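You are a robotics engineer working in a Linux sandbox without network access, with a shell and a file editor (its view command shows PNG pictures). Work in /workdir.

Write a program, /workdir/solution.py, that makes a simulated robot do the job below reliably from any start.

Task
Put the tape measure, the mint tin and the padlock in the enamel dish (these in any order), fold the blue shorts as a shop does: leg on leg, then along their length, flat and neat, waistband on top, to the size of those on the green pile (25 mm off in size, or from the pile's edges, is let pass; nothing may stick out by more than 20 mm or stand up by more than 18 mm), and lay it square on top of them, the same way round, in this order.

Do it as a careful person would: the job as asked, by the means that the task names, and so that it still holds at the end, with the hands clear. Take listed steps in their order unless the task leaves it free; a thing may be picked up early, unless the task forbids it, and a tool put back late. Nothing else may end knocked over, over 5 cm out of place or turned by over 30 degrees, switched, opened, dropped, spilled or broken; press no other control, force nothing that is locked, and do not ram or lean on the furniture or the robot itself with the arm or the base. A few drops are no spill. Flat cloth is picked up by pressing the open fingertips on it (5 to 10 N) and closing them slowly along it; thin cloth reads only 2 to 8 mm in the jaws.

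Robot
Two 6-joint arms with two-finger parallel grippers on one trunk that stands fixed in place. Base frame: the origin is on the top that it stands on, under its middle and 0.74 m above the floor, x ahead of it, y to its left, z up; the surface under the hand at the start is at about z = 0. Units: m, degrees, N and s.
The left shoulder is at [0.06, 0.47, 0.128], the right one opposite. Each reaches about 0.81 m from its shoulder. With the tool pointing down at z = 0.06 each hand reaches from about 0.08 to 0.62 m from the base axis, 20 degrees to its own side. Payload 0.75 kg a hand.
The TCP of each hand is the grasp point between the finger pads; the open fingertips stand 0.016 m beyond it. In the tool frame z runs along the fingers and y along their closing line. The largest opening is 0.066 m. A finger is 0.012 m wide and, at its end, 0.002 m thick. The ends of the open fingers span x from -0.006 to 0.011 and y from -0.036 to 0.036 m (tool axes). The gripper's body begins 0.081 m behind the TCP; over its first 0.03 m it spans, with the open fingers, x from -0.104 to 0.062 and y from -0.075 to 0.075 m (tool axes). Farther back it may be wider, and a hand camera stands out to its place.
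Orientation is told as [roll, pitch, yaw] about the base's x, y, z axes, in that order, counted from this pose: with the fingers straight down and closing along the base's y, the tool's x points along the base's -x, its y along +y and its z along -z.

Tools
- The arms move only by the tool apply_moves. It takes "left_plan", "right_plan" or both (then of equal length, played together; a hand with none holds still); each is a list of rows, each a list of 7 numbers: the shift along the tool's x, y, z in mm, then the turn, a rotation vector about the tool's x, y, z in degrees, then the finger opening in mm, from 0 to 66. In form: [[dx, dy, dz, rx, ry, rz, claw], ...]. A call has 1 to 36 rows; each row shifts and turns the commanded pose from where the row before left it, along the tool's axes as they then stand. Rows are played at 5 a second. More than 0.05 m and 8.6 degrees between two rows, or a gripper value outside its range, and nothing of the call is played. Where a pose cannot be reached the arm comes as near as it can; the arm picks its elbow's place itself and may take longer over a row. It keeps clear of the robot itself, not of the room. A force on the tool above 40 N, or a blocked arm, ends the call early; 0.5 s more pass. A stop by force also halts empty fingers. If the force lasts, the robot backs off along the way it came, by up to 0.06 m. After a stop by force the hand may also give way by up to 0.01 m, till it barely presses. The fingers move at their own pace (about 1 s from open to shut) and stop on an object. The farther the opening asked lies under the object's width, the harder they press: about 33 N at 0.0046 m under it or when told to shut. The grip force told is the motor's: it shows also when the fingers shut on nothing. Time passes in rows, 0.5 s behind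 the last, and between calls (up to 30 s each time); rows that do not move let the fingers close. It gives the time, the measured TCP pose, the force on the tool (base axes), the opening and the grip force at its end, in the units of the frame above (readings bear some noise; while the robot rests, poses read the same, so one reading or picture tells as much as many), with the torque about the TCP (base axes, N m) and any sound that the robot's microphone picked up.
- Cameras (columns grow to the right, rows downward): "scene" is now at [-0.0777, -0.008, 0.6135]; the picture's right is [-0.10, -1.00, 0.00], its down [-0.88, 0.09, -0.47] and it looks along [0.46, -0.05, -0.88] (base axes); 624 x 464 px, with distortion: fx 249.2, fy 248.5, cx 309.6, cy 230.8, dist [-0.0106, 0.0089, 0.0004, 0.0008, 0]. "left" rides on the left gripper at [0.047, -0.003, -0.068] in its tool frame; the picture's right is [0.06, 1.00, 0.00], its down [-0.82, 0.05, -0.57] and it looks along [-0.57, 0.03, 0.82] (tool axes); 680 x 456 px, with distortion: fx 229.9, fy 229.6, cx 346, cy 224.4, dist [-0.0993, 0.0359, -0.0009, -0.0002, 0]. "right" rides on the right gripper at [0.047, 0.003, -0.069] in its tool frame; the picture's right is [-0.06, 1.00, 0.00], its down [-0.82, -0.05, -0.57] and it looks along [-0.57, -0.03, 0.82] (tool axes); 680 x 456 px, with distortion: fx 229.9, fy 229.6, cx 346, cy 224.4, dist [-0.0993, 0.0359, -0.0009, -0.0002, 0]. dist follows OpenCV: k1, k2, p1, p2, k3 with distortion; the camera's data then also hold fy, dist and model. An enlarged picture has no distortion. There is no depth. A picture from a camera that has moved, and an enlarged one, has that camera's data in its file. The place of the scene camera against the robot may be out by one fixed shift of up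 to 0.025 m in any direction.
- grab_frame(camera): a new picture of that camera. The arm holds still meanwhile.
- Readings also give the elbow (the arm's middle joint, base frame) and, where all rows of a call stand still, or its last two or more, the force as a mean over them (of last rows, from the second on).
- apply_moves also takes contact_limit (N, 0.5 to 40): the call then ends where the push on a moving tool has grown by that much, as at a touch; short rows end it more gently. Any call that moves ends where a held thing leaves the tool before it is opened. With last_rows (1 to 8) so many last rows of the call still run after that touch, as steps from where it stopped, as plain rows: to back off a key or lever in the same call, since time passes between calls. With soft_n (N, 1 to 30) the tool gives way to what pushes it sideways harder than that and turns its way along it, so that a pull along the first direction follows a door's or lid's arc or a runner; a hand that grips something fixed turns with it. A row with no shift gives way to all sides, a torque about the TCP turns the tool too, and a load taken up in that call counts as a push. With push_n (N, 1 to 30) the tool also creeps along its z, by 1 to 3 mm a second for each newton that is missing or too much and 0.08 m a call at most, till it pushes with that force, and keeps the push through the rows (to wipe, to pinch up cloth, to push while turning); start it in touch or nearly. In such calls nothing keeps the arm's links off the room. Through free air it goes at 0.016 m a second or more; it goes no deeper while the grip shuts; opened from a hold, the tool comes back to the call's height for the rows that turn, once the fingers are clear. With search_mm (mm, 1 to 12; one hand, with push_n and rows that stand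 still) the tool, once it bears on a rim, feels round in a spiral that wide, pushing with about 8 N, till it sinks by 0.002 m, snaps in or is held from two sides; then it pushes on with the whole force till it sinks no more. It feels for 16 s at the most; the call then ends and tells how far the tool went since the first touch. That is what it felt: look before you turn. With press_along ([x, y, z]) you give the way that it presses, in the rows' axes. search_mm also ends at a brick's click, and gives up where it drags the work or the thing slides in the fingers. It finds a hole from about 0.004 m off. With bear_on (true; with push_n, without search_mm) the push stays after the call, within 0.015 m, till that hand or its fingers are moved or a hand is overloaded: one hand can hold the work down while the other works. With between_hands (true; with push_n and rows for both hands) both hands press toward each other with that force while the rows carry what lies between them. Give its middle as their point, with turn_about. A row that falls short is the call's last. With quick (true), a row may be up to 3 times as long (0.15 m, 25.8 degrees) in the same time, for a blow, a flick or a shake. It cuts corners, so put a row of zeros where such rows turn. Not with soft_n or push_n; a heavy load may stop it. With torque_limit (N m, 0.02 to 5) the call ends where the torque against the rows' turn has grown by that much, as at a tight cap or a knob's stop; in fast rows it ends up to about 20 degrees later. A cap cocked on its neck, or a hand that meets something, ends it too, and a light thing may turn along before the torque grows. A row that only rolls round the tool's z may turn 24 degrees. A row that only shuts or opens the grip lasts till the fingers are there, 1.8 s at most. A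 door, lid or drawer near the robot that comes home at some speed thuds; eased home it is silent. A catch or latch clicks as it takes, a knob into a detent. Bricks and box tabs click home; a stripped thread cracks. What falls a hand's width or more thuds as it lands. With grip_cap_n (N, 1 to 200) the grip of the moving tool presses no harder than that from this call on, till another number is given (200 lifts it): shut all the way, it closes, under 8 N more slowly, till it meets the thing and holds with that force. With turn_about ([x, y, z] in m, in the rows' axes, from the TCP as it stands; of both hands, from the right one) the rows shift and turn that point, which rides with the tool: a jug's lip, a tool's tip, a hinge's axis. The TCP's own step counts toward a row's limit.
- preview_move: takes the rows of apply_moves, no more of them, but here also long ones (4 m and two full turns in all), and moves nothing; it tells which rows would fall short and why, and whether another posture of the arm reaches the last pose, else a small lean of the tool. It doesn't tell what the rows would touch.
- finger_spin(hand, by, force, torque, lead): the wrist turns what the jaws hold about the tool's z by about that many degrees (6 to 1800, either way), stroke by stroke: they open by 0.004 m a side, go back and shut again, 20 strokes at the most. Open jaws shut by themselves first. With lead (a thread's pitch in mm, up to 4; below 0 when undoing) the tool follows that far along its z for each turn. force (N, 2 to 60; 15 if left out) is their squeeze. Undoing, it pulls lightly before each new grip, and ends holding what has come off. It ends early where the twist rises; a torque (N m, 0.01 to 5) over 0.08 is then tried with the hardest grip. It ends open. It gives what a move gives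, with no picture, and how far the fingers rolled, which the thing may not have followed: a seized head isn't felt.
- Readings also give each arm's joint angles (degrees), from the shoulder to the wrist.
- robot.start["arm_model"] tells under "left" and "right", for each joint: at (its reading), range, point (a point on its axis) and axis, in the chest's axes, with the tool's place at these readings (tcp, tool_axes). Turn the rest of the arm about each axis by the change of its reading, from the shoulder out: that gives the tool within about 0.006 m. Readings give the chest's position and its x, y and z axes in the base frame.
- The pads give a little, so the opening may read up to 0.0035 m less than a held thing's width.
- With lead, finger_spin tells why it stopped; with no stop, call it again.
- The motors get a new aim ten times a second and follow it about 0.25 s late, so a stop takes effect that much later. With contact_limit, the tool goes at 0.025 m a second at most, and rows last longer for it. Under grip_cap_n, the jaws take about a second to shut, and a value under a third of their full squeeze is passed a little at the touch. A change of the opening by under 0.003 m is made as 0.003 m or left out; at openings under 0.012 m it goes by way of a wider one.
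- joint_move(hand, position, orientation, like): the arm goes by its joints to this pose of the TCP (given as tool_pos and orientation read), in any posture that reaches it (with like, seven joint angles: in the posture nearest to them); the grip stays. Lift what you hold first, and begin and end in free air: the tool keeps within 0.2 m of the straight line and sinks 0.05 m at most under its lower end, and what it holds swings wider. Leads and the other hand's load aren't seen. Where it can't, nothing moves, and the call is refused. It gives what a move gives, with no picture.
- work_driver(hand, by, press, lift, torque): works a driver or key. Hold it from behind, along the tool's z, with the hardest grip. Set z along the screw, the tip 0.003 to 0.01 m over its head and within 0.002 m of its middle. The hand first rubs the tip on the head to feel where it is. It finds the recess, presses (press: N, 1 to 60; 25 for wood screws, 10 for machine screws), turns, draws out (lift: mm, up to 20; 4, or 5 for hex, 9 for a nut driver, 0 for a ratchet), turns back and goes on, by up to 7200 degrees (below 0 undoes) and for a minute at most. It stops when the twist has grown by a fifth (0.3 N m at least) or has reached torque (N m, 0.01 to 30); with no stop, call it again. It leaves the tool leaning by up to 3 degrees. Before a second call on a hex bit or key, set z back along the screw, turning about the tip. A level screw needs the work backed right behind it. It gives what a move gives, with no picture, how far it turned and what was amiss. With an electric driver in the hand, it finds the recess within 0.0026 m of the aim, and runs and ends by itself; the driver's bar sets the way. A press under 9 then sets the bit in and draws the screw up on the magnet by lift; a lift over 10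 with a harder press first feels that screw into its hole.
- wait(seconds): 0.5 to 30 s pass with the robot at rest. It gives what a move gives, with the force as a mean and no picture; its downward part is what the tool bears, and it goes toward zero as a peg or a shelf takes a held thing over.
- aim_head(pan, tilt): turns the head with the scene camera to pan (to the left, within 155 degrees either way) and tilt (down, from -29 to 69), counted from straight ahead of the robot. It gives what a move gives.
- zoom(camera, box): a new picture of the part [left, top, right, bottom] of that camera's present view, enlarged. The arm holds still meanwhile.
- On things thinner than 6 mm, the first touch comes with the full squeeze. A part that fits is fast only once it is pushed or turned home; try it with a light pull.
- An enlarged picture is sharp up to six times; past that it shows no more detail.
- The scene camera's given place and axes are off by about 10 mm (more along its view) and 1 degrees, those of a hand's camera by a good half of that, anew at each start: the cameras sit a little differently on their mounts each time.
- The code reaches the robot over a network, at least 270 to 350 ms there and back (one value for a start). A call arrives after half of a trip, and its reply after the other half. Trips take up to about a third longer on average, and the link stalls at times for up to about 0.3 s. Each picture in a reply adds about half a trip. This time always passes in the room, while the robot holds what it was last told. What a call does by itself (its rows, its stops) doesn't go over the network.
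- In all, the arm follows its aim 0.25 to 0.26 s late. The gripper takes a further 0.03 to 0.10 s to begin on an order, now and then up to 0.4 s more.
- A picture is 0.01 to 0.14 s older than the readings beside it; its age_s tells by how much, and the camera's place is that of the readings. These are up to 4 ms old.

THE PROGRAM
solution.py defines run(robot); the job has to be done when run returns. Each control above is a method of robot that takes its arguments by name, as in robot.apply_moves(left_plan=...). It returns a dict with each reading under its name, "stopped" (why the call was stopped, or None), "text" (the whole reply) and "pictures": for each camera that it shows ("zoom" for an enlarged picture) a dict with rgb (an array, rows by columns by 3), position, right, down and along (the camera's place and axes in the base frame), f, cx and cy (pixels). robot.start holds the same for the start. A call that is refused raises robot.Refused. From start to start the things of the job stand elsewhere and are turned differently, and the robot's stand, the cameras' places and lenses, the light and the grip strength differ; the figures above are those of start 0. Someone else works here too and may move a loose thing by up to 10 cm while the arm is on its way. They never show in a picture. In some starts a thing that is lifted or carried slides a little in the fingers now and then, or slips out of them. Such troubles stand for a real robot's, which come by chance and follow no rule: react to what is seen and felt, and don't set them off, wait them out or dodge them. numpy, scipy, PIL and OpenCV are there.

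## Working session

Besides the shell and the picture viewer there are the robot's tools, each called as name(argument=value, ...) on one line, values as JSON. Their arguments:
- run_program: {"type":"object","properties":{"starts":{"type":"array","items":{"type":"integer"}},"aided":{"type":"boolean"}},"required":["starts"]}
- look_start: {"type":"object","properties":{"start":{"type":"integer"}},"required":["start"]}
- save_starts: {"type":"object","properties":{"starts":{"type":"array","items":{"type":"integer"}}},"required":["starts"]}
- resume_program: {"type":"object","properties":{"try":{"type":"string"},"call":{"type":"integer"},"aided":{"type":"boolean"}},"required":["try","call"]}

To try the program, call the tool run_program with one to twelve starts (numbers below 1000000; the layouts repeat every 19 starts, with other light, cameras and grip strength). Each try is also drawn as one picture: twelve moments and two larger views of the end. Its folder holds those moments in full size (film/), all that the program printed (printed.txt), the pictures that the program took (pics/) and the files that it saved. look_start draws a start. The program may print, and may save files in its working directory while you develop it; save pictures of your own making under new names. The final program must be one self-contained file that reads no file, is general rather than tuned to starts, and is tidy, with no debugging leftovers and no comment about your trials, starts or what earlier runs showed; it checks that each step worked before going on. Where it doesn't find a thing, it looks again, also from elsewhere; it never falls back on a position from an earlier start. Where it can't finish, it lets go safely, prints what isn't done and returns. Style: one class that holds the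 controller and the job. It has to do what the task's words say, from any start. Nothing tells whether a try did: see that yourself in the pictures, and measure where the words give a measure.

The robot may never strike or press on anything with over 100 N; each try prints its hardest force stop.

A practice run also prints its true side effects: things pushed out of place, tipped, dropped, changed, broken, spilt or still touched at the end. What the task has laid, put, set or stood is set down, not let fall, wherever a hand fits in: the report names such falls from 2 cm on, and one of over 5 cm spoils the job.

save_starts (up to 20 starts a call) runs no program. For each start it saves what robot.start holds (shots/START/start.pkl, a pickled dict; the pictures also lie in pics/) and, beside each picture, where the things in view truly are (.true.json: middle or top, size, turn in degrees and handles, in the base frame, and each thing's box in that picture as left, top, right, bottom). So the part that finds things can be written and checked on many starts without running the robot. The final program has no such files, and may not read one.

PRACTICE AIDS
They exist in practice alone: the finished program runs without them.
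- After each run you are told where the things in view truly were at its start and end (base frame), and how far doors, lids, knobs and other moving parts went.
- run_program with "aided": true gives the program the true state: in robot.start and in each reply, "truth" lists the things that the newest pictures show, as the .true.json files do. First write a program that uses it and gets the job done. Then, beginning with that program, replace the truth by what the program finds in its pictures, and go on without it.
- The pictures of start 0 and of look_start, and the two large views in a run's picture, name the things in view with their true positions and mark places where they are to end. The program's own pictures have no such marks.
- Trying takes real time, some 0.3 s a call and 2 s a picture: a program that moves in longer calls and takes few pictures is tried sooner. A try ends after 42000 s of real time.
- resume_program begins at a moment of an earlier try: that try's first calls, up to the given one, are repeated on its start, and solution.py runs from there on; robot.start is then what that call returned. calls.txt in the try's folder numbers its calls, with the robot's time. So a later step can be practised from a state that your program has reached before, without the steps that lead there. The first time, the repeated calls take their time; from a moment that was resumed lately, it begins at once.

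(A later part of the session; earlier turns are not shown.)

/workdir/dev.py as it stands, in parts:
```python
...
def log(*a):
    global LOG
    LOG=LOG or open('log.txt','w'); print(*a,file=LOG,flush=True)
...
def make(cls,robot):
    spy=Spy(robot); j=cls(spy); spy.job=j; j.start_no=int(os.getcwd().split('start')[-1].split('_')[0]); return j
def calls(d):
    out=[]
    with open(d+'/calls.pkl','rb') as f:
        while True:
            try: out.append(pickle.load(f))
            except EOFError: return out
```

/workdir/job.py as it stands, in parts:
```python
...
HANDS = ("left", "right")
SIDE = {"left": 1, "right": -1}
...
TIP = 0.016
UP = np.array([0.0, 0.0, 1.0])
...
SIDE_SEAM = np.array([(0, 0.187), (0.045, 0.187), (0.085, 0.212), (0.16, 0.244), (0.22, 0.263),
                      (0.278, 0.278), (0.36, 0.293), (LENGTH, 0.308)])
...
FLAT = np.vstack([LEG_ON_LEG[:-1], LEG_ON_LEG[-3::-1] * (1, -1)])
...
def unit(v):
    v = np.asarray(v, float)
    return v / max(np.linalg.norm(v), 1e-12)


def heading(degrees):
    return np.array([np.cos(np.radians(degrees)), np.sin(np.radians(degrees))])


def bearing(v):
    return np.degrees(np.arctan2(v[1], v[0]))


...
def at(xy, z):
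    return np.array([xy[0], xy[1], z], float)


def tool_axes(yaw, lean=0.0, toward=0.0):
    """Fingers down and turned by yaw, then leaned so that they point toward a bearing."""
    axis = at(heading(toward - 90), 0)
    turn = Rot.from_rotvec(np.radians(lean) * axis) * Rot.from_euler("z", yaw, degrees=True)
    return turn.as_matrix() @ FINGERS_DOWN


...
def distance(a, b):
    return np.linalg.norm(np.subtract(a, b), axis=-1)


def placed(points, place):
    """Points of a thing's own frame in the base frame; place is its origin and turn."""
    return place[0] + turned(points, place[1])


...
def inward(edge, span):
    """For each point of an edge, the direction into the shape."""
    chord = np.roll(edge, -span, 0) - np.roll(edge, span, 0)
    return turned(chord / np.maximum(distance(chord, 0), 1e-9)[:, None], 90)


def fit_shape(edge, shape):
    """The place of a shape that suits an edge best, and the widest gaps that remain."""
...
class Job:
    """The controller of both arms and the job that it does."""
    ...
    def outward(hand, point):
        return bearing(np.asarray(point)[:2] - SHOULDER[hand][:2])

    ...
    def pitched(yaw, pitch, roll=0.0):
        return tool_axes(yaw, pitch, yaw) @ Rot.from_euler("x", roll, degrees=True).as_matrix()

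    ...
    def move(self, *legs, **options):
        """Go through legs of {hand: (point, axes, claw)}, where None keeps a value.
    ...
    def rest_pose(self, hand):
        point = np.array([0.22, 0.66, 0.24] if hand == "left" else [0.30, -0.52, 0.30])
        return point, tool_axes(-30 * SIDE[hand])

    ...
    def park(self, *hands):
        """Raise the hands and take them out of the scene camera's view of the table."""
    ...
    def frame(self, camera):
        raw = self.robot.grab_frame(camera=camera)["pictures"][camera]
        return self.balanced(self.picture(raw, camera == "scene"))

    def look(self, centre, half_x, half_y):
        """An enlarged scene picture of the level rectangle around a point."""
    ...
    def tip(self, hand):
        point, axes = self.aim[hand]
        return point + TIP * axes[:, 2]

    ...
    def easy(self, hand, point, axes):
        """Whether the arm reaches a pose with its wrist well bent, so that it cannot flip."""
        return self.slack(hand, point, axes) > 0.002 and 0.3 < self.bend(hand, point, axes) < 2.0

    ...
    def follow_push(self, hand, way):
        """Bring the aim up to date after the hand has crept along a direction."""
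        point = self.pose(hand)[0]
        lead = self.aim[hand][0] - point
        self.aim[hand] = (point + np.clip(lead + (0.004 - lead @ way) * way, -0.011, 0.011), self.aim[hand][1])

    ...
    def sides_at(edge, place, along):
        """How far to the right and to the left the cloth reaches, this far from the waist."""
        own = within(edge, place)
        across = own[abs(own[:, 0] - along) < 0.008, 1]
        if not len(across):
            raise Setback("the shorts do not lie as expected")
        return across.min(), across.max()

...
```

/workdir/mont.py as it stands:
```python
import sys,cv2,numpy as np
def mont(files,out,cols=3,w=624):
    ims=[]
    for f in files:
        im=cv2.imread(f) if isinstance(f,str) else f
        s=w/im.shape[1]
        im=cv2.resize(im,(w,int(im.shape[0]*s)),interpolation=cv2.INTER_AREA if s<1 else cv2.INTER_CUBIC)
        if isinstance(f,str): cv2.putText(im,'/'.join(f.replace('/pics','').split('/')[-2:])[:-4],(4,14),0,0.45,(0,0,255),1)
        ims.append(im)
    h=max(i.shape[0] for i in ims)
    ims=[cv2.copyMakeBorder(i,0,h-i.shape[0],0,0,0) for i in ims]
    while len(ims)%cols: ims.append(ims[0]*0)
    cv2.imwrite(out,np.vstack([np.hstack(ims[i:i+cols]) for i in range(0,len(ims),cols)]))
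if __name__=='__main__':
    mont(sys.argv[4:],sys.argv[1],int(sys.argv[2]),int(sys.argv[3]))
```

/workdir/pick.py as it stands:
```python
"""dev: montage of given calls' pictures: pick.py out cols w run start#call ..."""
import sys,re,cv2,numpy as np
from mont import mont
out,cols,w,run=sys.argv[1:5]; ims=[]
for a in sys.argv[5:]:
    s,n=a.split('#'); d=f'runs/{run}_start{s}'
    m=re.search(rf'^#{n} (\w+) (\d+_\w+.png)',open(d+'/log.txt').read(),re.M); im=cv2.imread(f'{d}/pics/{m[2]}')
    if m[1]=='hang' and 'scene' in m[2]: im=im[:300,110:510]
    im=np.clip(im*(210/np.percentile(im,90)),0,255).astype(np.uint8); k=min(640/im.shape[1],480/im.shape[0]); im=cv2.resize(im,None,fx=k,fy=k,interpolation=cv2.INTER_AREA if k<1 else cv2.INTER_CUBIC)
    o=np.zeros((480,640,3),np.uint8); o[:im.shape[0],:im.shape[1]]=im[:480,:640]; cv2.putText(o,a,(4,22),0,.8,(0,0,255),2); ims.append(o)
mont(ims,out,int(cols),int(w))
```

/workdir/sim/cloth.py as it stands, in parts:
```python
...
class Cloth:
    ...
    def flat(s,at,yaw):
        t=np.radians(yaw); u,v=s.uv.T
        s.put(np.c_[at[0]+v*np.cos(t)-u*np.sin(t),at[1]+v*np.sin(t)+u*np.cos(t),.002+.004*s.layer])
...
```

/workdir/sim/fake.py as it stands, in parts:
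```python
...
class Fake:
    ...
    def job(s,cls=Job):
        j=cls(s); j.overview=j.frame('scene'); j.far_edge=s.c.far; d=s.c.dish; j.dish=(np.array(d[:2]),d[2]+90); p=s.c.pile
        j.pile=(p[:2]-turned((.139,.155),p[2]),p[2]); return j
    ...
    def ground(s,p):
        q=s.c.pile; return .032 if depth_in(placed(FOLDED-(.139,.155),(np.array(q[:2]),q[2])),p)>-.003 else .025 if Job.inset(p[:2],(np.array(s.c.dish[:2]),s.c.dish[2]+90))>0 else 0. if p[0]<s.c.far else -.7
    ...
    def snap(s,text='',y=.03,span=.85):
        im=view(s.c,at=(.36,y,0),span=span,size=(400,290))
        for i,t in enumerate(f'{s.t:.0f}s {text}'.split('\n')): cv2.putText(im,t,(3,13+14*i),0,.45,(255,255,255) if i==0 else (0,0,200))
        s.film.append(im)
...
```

View /workdir/v/a.png

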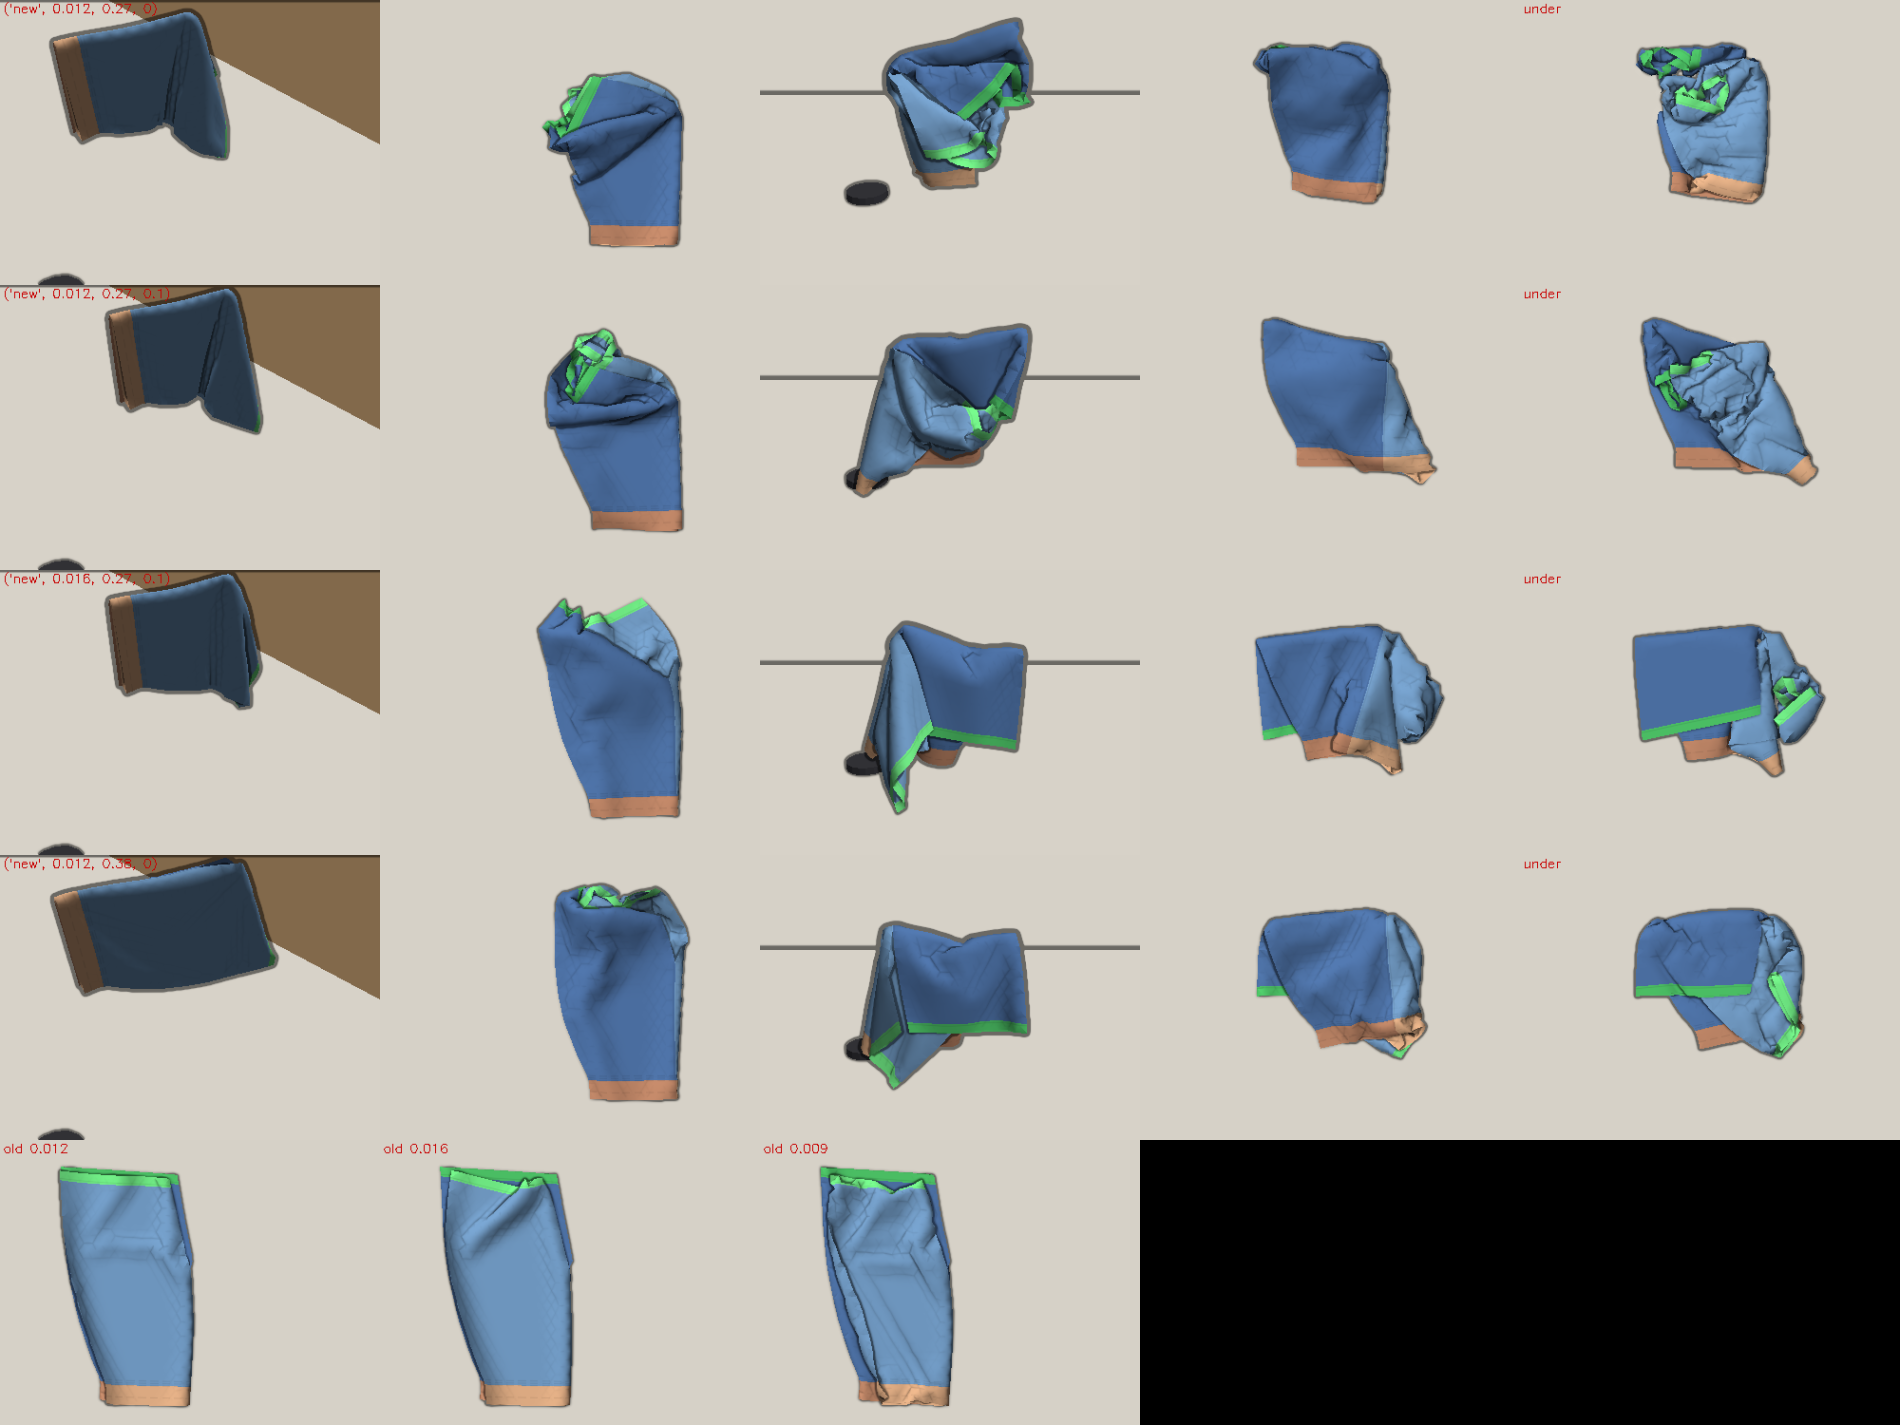

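```bash
cd /workdir; sed -n '98,108p' runs/015_start62/calls.txt; ls runs | tail -60 | tr '\n' ' '; ls runs/015_start62; ls runs/015_start62/pics | sed -n '250,275p' | tr '\n' ' '; export OMP_NUM_THREADS=1; python - <<'E'
from dev import *
import cv2,glob
from mont import mont
c=calls('runs/015_start62'); print(c[101]['n'],c[101]['name'],c[101]['state'])
print(c[105]['reply']['text'][:1500])
E
ls runs/015_start62/pics | grep -E "left|right" | grep png | tr '\n' ' '
```

```text
98 181.3 s apply_moves
99 183.4 s apply_moves
100 185.5 s apply_moves
101 188.9 s joint_move
102 191.9 s joint_move
103 192.3 s grab_frame
104 192.9 s zoom
105 199.0 s apply_moves
106 202.1 s apply_moves
107 207.7 s apply_moves
108 210.8 s apply_moves
006_start2 006_start7 006_start9 007_start1 007_start10 007_start11 007_start13 007_start14 007_start15 007_start16 007_start18 007_start2 007_start4 007_start7 007_start9 008_start9 009_start9 010_start4 011_start19 011_start20 011_start23 011_start24 011_start26 011_start27 011_start28 011_start29 011_start31 011_start32 011_start33 011_start35 012_start38 012_start39 012_start42 012_start43 012_start45 012_start46 012_start47 012_start48 012_start50 012_start51 012_start52 012_start54 013_start43 013_start45 013_start48 013_start51 014_start18 014_start52 015_start57 015_start58 015_start59 015_start61 015_start62 015_start64 015_start66 015_start67 015_start68 015_start69 015_start71 015_start75 band86.pkl
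calls.pkl
calls.txt
film
film.png
log.txt
pics
printed.txt
solution.py
102 joint_move {'aim': {'left': (array([0.22, 0.66, 0.24]), array([[-0.866,  0.5  ,  0.   ],
       [ 0.5  ,  0.866,  0.   ],
       [ 0.   ,  0.   , -1.   ]])), 'right': (array([ 0.135 , -0.0733,  0.13  ]), array([[-0., -1.,  0.],
       [-1.,  0.,  0.],
       [ 0.,  0., -1.]]))}, 'claw': {'left': 36.0, 'right': 36.0}, 'camera_error': array([-0.0098, -0.0109, -0.0215, -0.0099,  0.0071,  0.0008]), 'far_edge': 0.6040000000000001, 'dish': (array([ 0.2632, -0.3089]), 0.0), 'pile': (array([0.2108, 0.4251]), 6.40185747358145), 'last_hold': None, 'start_no': 62, 'k': 4, 'flat': 1, 'stage': 0, 'pulls': 0, 'rounds': 2}
time: 202.1
left_tool_pos: [0.3851, -0.1762, 0.0196]
left_orientation: [-0.7, -48.7, -87.2]
left_contact_force: [-0.1, -2.3, 8.4]
left_mean force: [0.46, -0.4, 9.51]
left_torque: [-0.01, 0.01, 0.02]
left_grip_width: 0.0025
left_grasp_force: 25.1
left_joint angles: [57.2, 63.9, 0.0, 36.7, 36.1, 41.0, -49.8]
left_elbow: [0.2202, 0.222, 0.206]
right_tool_pos: [0.1275, -0.0877, 0.0171]
right_orientation: [-0.5, -24.4, 86.1]
right_contact_force: [3.5, -1.4, 9.9]
right_mean force: [2.07, -1.22, 7.58]
right_torque: [0.04, -0.11, 0.05]
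right_grip_width: 0.0043
right_grasp_force: 24.8
right_joint angles: [78.6, 7.9, 0.0, 128.7, 7.9, 19.3, -14.3]
right_elbow: [0.0799, -0.3721, 0.4169]
left joints allow a turn about the tool's z of: [120.0, -220.0]
right joints allow a turn about the tool's z of: [190.0, -160.0]
chest position: [-0.0002, 0.0001, 0.1279]
chest axes: [[1.0, 0.0, 0.0002], [0.0, 1.0, -0.0001], [-0.0002, 0.0001, 1.0]]
head pan, tilt: [5.1, 52.0]
000_left.png 000_right.png 030_right.png 050_right.png 070_right.png 
```

```bash
cd /workdir && cat >> dev.py <<'E'
def resume(cls,robot,d,n):
    j=make(cls,robot); j.robot.n=n; c=[c for c in calls('/workdir/runs/'+d) if c['n']==n][0]
    vars(j).update(c['state'])
    if c['name']=='joint_move': h=c['kw']['hand']; j.aim[h]=j.rest_pose(h)
    j.overview=j.frame('scene'); return j
E
cat > lab1.py <<'E'
import sys; sys.path.insert(0,'/workdir')
from dev import *
class Dev(Job):
    def lab(s):
        edge=s.survey(); place,_=fit_shape(edge,FLAT); deep=inward(edge,8)
        for name,v,opening,outer,tilt,slide in [('A',.09,26,4,0,0),('B',.17,36,-14,0,0),('C',.25,36,-12,10,0),('D',.33,30,-8,28,12),('E',.43,22,-8,42,22)]:
            log('==',name); P={}; N={}; R={}
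            for h,u in zip(('right','left'),s.sides_at(edge,place,v)):
                i=np.argmin(distance(edge,placed((v,u),place))); n=N[h]=at(deep[i],0); c,sn=heading(tilt)
                R[h]=tool_axes(bearing(n)+90*SIDE[h],tilt,bearing(n))
                P[h]=at(edge[i]-.003*heading(s.outward(h,edge[i])),.003)+n*outer/1000+opening/2000*(c*n+sn*UP)-TIP*R[h][:,2]
            s.move({h:(P[h]+.06*UP,R[h],opening) for h in HANDS}|{'speed':.24},{h:(P[h],None,None) for h in HANDS}|{'speed':.14})
            press=-UP@R['left']
            for hs in ([HANDS] if tilt<15 else [['left'],['right']]):
                press=unit(sum(-UP@R[h] for h in hs))
                s.move({h:(None,None,None) for h in hs}|{'rows':2},push_n=6,press_along=press.tolist())
                for h in hs: s.follow_push(h,R[h]@press)
            for h in HANDS: s.frame(h)
            legs=[{h:(s.aim[h][0]+N[h]*slide/1000,None,None) for h in HANDS}|{'speed':.05}] if slide else []
            legs+=[{h:(s.aim[h][0]+N[h]*slide/1000-UP*sn*opening/2000,None,0) for h in HANDS}|{'rows':4 if tilt else 1}]
            s.move(*legs)
            s.move({h:(s.aim[h][0]+.06*UP+.02*N[h],None,None) for h in HANDS})
            for h in HANDS: s.look(s.tip(h),.07,.09)
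            s.move({h:(s.aim[h][0]-.05*UP-.02*N[h],None,None) for h in HANDS},{h:(None,None,20) for h in HANDS},{h:(s.aim[h][0]+.02*UP-.03*N[h],None,None) for h in HANDS})
        s.park(*HANDS); s.survey()
        for y in(.33,-.16): s.look((.37,y,0),.2,.12)
def run(robot):
    try: resume(Dev,robot,'015_start62',102).lab()
    except Exception: log(traceback.format_exc()); print(traceback.format_exc()[-300:])
E
cat > sim/lab.py <<'E'
"""crash test of a lab program: lab.py MODULE [layout] [c]"""
from fake import *
import importlib,os; os.chdir('/tmp')
m=importlib.import_module(sys.argv[1]); k=int(sys.argv[2]) if len(sys.argv)>2 else 5
r=Fake(k,k,soft=.3,sub=5,c=float(sys.argv[3]) if len(sys.argv)>3 else .011); r.truth={}; r.n=0; j=r.job(m.Dev); r.c.flat((.112,.1),-3)
r.c.x[:,2]+=[r.ground(p) for p in r.c.x[:,:2]]
sv=j.survey
def survey(): r.snap('',.25,1.); return sv()
j.survey=survey
try: j.lab()
finally: print(r.t,r.notes); mont(r.film,'/workdir/v/a.png',4,400)
E
cd sim; export OMP_NUM_THREADS=1 OPENBLAS_NUM_THREADS=1; time python lab.py lab1; cd ..; cp lab1.py solution.py
```

```text
77.27999999999999 ['40 right tip hits ground', '48 left tip hits ground', '48 right tip hits ground', '63 left tip hits ground', '63 right tip hits ground']
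real	1m7.978s
user	1m7.381s
sys	0m0.420s
```

resume_program(try="015_start62", call=102, aided=true)

```text
start 62: the program ran to its end; ended at 275 s after 57 calls; force stops 0; side effects: none; picture: runs/016_start62/film.png
truly, at the start (base frame, m): tape measure middle [0.393, -0.428, 0.01], turned -7.0 degrees; pocket dish top [0.26, -0.31, 0.004], turned 90.0 degrees; mint tin middle [0.418, -0.257, 0.009], turned 69.0 degrees; padlock middle [0.484, -0.143, 0.008], turned 164.0 degrees; blue shorts middle [0.337, 0.089, 0.029], its own corners (two of the hem, then the upper outer ends) [[0.417, 0.039, 0.008], [0.41, 0.156, 0.001], [0.26, 0.098, 0.002], [0.379, -0.001, 0.005]], the middle of its top edge [0.273, -0.007, 0.002], 20% lying open; folded green shorts middle [0.335, 0.604, 0.024], turned 98.0 degrees; folded green shorts middle [0.34, 0.613, 0.008], turned 95.0 degrees; enamel dish middle [0.26, -0.31, 0.013], turned 90.0 degrees
truly, at the end (base frame, m): tape measure middle [0.229, -0.283, 0.014], turned 90.0 degrees; pocket dish top [0.26, -0.31, 0.004], turned 90.0 degrees; mint tin middle [0.302, -0.308, 0.013], turned 87.0 degrees; padlock middle [0.232, -0.334, 0.012], turned 87.0 degrees; blue shorts middle [0.34, 0.08, 0.004], its own corners (two of the hem, then the upper outer ends) [[0.534, -0.245, 0.002], [0.584, 0.361, 0.011], [0.125, 0.282, 0.011], [0.111, -0.079, 0.01]], the middle of its top edge [0.113, 0.107, 0.002], 94% lying open; folded green shorts middle [0.335, 0.604, 0.024], turned 98.0 degrees; folded green shorts middle [0.34, 0.613, 0.008], turned 95.0 degrees; enamel dish middle [0.26, -0.31, 0.013], turned 90.0 degrees
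```

```bash
cd /workdir && export OMP_NUM_THREADS=1 && cut -c1-110 runs/016_start62/log.txt | sed -E 's/\(\[\[.*//' ; python pick.py v/a.png 4 480 016 $(grep -E "^#[0-9]+ lab .*png" runs/016_start62/log.txt | head -20| sed -E 's/^#([0-9]+).*/62#\1/')
```

```text
#103 run 131_scene.png 
#104 survey 132_scene.png 
#105 survey 133_zoom.png 
== A
#106 197.4|29 lab l p=[0.221 0.29  0.018] e=[ 1.  1. -1.] F=[-0.7, 0.9, 7.6] w=26.7 
#106 197.4|29 lab r p=[ 0.195 -0.114  0.016] e=[ 1. -2. -3.] F=[0.2, 0.0, 1.8] w=23.9 
#107 199.3|89 lab l p=[0.221 0.29  0.018] e=[ 1.  1. -1.] F=[0.3, 0.6, 6.8] w=25.4 
#107 199.3|89 lab r p=[ 0.195 -0.113  0.015] e=[ 2. -1. -4.] F=[-1.1, -3.7, 11.2] w=25.7 
#108 lab 136_left.png 
#109 lab 137_right.png 
#110 206.4|282 lab l p=[0.221 0.289 0.018] e=[ 1. -0.  4.] F=[0.1, -0.3, 9.5] w=6.8 
#110 206.4|282 lab r p=[ 0.196 -0.111  0.014] e=[2. 1. 4.] F=[1.0, -0.3, 9.2] w=5.9 
#111 208.2|309 lab l p=[0.225 0.278 0.07 ] e=[-2.  7. -4.] F=[0.7, 0.8, -3.4] w=1.9 
#111 208.2|309 lab r p=[ 0.2   -0.1    0.058] e=[ -3.  -6. -13.] F=[-0.2, 0.8, -3.0] w=2.2 
#112 lab 141_zoom.png 
#113 lab 142_zoom.png 
#114 211.5|354 lab l p=[0.212 0.302 0.091] e=[-5.  3. -4.] F=[-1.8, -0.6, -1.7] w=20.1 
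#114 211.5|354 lab r p=[ 0.189 -0.128  0.079] e=[  0.  -7. -11.] F=[1.2, 0.3, -2.2] w=20.1 
== B
#115 213.4|364 lab l p=[0.291 0.327 0.022] e=[-3.  1.  3.] F=[0.1, -1.6, 1.9] w=35.7 
#115 213.4|364 lab r p=[ 0.264 -0.161  0.019] e=[ 0. -4. -0.] F=[0.1, -0.4, 1.9] w=36.0 
#116 214.7|390 lab l p=[0.292 0.327 0.018] e=[-2. -0. -1.] F=[-0.5, 0.4, 7.7] w=35.3 
#116 214.7|390 lab r p=[ 0.265 -0.16   0.015] e=[ 1. -3. -4.] F=[-0.2, -0.2, 6.1] w=36.0 
#117 lab 146_left.png 
#118 lab 147_right.png 
#119 217.7|486 lab l p=[0.293 0.327 0.018] e=[-1.  0.  4.] F=[-0.7, -0.5, 11.6] w=2.2 
#119 217.7|486 lab r p=[ 0.265 -0.159  0.016] e=[ 2. -2.  4.] F=[0.0, -0.2, 9.4] w=1.9 
#120 219.0|522 lab l p=[0.292 0.314 0.068] e=[-5.  7. -7.] F=[-1.0, 0.2, -1.8] w=2.2 
#120 219.0|522 lab r p=[ 0.268 -0.146  0.062] e=[ -3.  -8. -10.] F=[0.4, 0.3, -3.0] w=1.9 
#121 lab 151_zoom.png 
#122 lab 152_zoom.png 
#123 222.6|591 lab l p=[0.284 0.34  0.088] e=[-8.  3. -7.] F=[0.3, 0.0, -2.6] w=20.1 
#123 222.6|591 lab r p=[ 0.258 -0.171  0.084] e=[-2. -5. -7.] F=[-1.2, 0.3, -1.2] w=19.8 
== C
#124 224.5|598 lab l p=[0.37  0.339 0.025] e=[-2.  1.  3.] F=[0.9, -1.4, 1.7] w=36.3 
#124 224.5|598 lab r p=[ 0.337 -0.186  0.024] e=[-1. -3.  2.] F=[-0.3, 0.7, 2.0] w=36.3 
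#125 225.8|612 lab l p=[0.37  0.338 0.019] e=[-1.  1. -2.] F=[0.4, 0.2, 2.6] w=36.3 
#125 225.8|612 lab r p=[ 0.338 -0.186  0.018] e=[-1. -3. -4.] F=[-0.4, -0.7, 0.5] w=36.3 
#126 lab 156_left.png 
#127 lab 157_right.png 
#128 234.7|821 lab l p=[0.37  0.338 0.017] e=[-2.  1.  5.] F=[-1.0, -0.6, 6.6] w=8.1 
#128 234.7|821 lab r p=[ 0.338 -0.184  0.016] e=[-1. -3.  4.] F=[1.9, 1.4, 4.5] w=2.5 
#129 236.6|861 lab l p=[0.367 0.323 0.066] e=[-7.  6. -7.] F=[0.4, 0.2, -2.8] w=2.5 
#129 236.6|861 lab r p=[ 0.337 -0.172  0.062] e=[ -6. -10.  -9.] F=[1.0, -0.2, -2.5] w=2.5 
#130 lab 161_zoom.png 
#131 lab 162_zoom.png 
#132 240.1|909 lab l p=[0.362 0.348 0.085] e=[-8.  1. -8.] F=[-0.4, 0.3, -2.4] w=20.5 
#132 240.1|909 lab r p=[ 0.33  -0.197  0.083] e=[-6. -6. -9.] F=[0.0, 0.9, -1.6] w=20.5 
== D
#133 242.2|917 lab l p=[0.452 0.358 0.027] e=[-3. -2.  3.] F=[0.7, -0.5, 1.9] w=30.4 
#133 242.2|917 lab r p=[ 0.414 -0.221  0.027] e=[-3. -4.  3.] F=[0.6, 0.5, 1.5] w=30.1 
#134 243.5|944 lab l p=[0.453 0.359 0.024] e=[-3. -1. -0.] F=[0.2, -0.2, 4.9] w=30.1 
#135 244.9|964 lab r p=[ 0.414 -0.22   0.021] e=[-3. -3. -3.] F=[0.0, 0.5, 2.1] w=30.1 
#136 lab 167_left.png 
#137 lab 168_right.png 
#138 248.2|1019 lab l p=[0.455 0.353 0.016] e=[-3.  4.  3.] F=[-4.0, 3.1, 7.3] w=0.0 
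#138 248.2|1019 lab r p=[ 0.416 -0.21   0.014] e=[-4. -4.  4.] F=[-2.4, -1.7, 5.7] w=5.6 
#139 250.1|1059 lab l p=[0.454 0.331 0.059] e=[ -9.   2. -13.] F=[-0.9, 0.7, -2.8] w=0.0 
#139 250.1|1059 lab r p=[ 0.418 -0.194  0.059] e=[ -7.  -8. -12.] F=[0.4, -0.3, -2.5] w=3.4 
#140 lab 172_zoom.png 
#141 lab 173_zoom.png 
#142 253.4|1118 lab l p=[0.448 0.356 0.081] e=[ -8.  -2. -12.] F=[-0.4, 0.0, -2.1] w=20.1 
#142 253.4|1118 lab r p=[ 0.409 -0.222  0.079] e=[ -9.  -6. -11.] F=[-0.1, 0.0, -1.7] w=20.5 
== E
#143 255.6|1132 lab l p=[0.552 0.367 0.023] e=[-5. -2.  0.] F=[0.6, -0.1, 3.9] w=22.9 
#143 255.6|1132 lab r p=[ 0.513 -0.243  0.023] e=[-2. -5.  1.] F=[1.0, 0.0, 1.5] w=20.5 
#144 256.9|1159 lab l p=[0.552 0.367 0.023] e=[-4. -2.  0.] F=[-1.8, 0.3, 5.9] w=22.3 
#145 258.1|1189 lab r p=[ 0.513 -0.242  0.017] e=[-2. -5. -5.] F=[0.7, -0.1, 1.5] w=20.5 
#146 lab 178_left.png 
#147 lab 179_right.png 
#148 261.6|1237 lab l p=[0.553 0.35  0.014] e=[-2.  4.  3.] F=[0.2, 1.1, 6.1] w=0.0 
#148 261.6|1237 lab r p=[ 0.513 -0.223  0.008] e=[-4. -7.  2.] F=[-2.4, -1.1, 1.0] w=0.0 
#149 263.0|1253 lab l p=[0.545 0.329 0.053] e=[ -9.   3. -19.] F=[-0.8, 0.2, -2.3] w=0.0 
#149 263.0|1253 lab r p=[ 0.513 -0.203  0.053] e=[ -7.  -8. -13.] F=[-0.2, -0.6, -2.2] w=0.0 
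#150 lab 183_zoom.png 
#151 lab 184_zoom.png 
#152 266.4|1280 lab l p=[0.547 0.356 0.073] e=[ -9.  -1. -18.] F=[-0.7, -1.6, -3.0] w=20.1 
#152 266.4|1280 lab r p=[ 0.508 -0.227  0.073] e=[ -8.  -1. -13.] F=[0.0, -0.7, -0.8] w=20.1 
#153 267.8|1285 park l p=[0.549 0.356 0.111] e=[ -7.  -1. -19.] F=[-0.3, 1.0, -2.5] w=20.1 
#153 267.8|1285 park r p=[ 0.51  -0.228  0.116] e=[ -6.  -2. -14.] F=[-0.4, 0.3, -2.9] w=20.1 
#156 survey 189_scene.png 
#157 survey 190_zoom.png 
#158 lab 191_zoom.png 
#159 lab 192_zoom.png 
```

View /workdir/v/a.png

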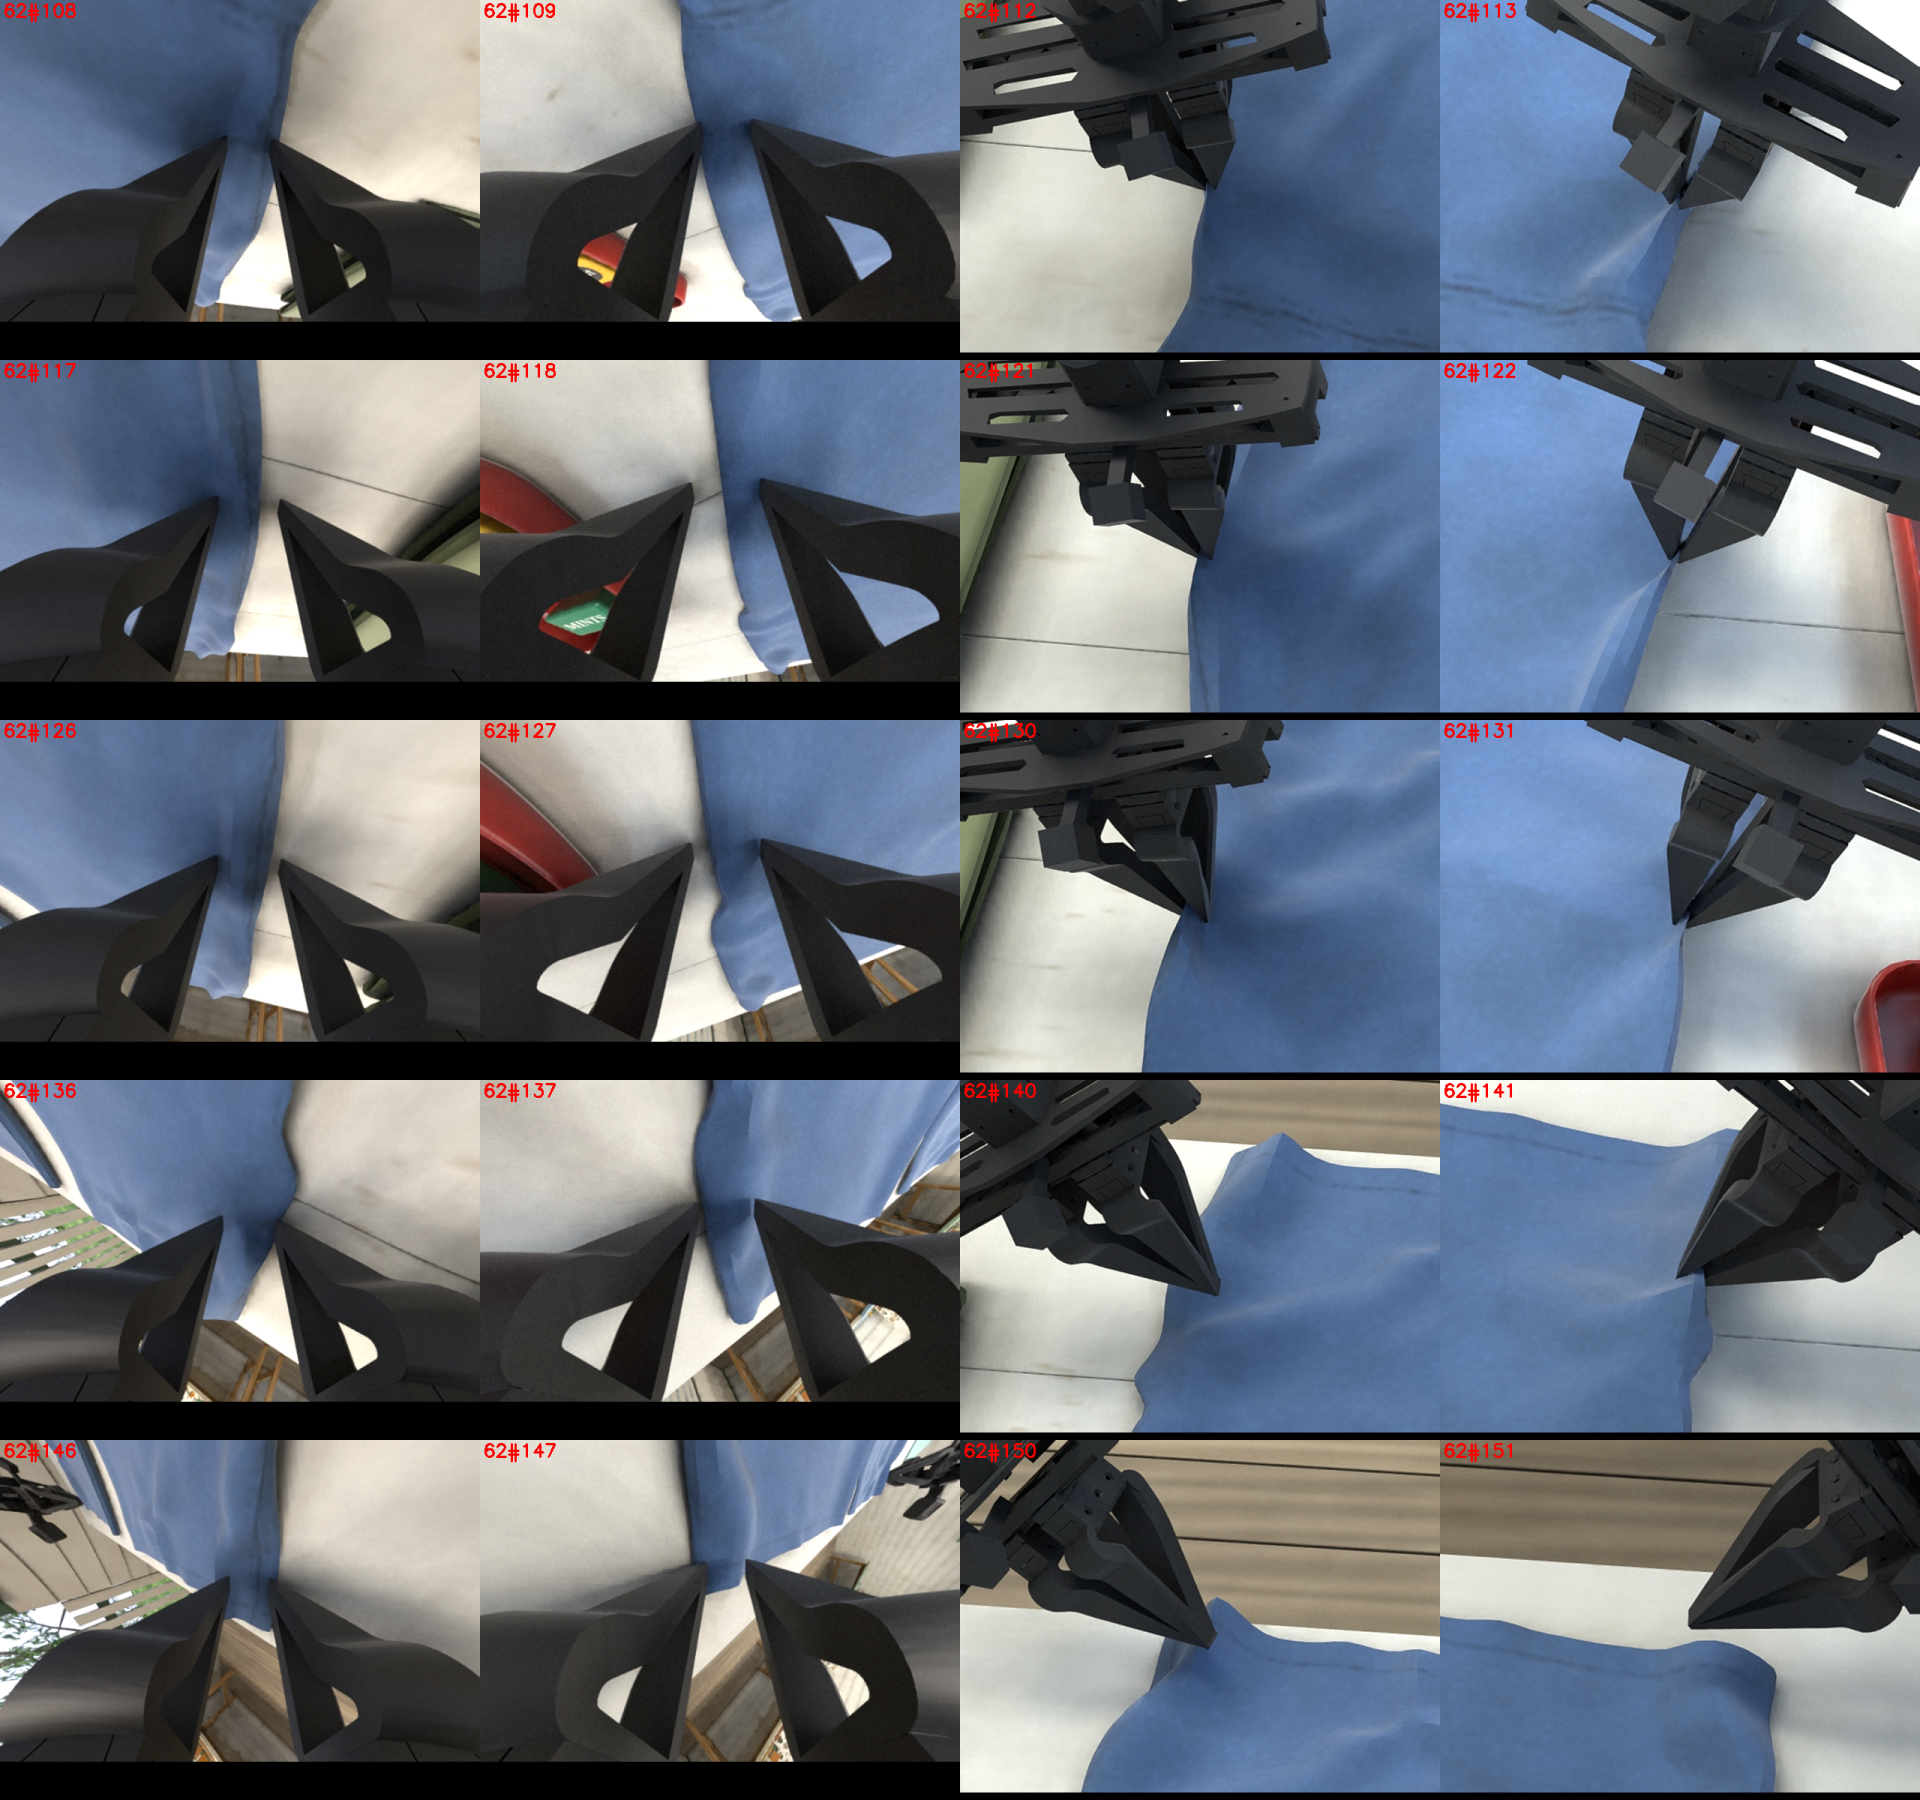

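```bash
cd /workdir && export OMP_NUM_THREADS=1
python pick.py v/a.png 3 620 016 62#157 62#158 62#159
```

```text
(no output)
```

View /workdir/v/a.png

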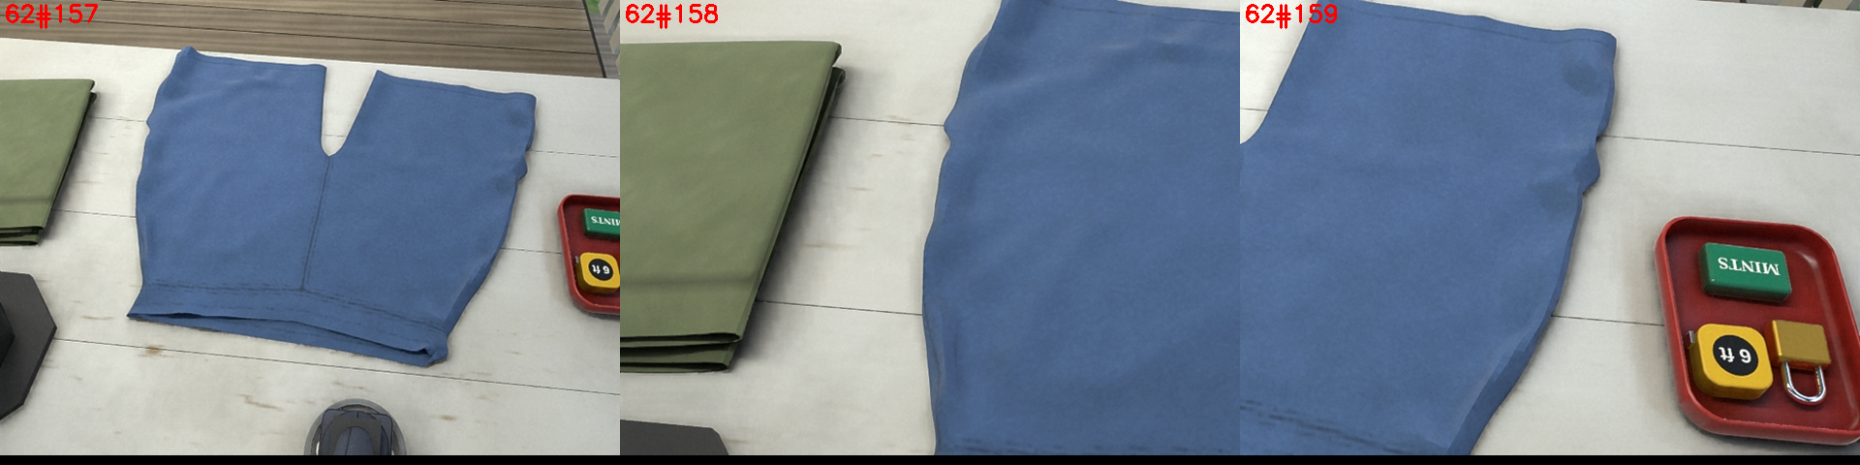

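```bash
cd /workdir && export OMP_NUM_THREADS=1 OPENBLAS_NUM_THREADS=1 && cat ed.py build.sh && cp -r src src_015 && python - <<'E'
from dev import *
j=Job.__new__(Job)
for lane in (.05,.08,.11,.14,.17):
  out=[]
  for v in (.25,.3,.35,.4,.45):
    p=np.array([.11+v,lane-np.interp(v,*SIDE_SEAM.T),.003]); best=None
    for yaw in range(-10,-80,-2):
        if any(j.easy('left',p-TIP*j.pitched(yaw,s)[:,2],j.pitched(yaw,s)) for s in range(0,58,3)): best=yaw; break
    out.append(best)
  print(lane,out)
E
```

```text
def sub(f,*pairs):
    s=open(f).read()
    for a,b in zip(pairs[::2],pairs[1::2]):
        assert s.count(a)==1,(s.count(a),a)
        s=s.replace(a,b)
    open(f,'w').write(s)
def between(f,a,b,new):
    s=open(f).read(); i=s.index(a); k=s.index(b,i+1) if b else len(s)
    open(f,'w').write(s[:i]+new+s[k:])
cd /workdir; cat src/*.py > job.py; python3 -c "import job"
0.05 [-42, None, None, None, None]
0.08 [-28, -42, None, None, None]
0.11 [-18, -26, -42, None, None]
0.14 [-10, -16, -26, -48, None]
0.17 [-10, -10, -14, -26, None]
```

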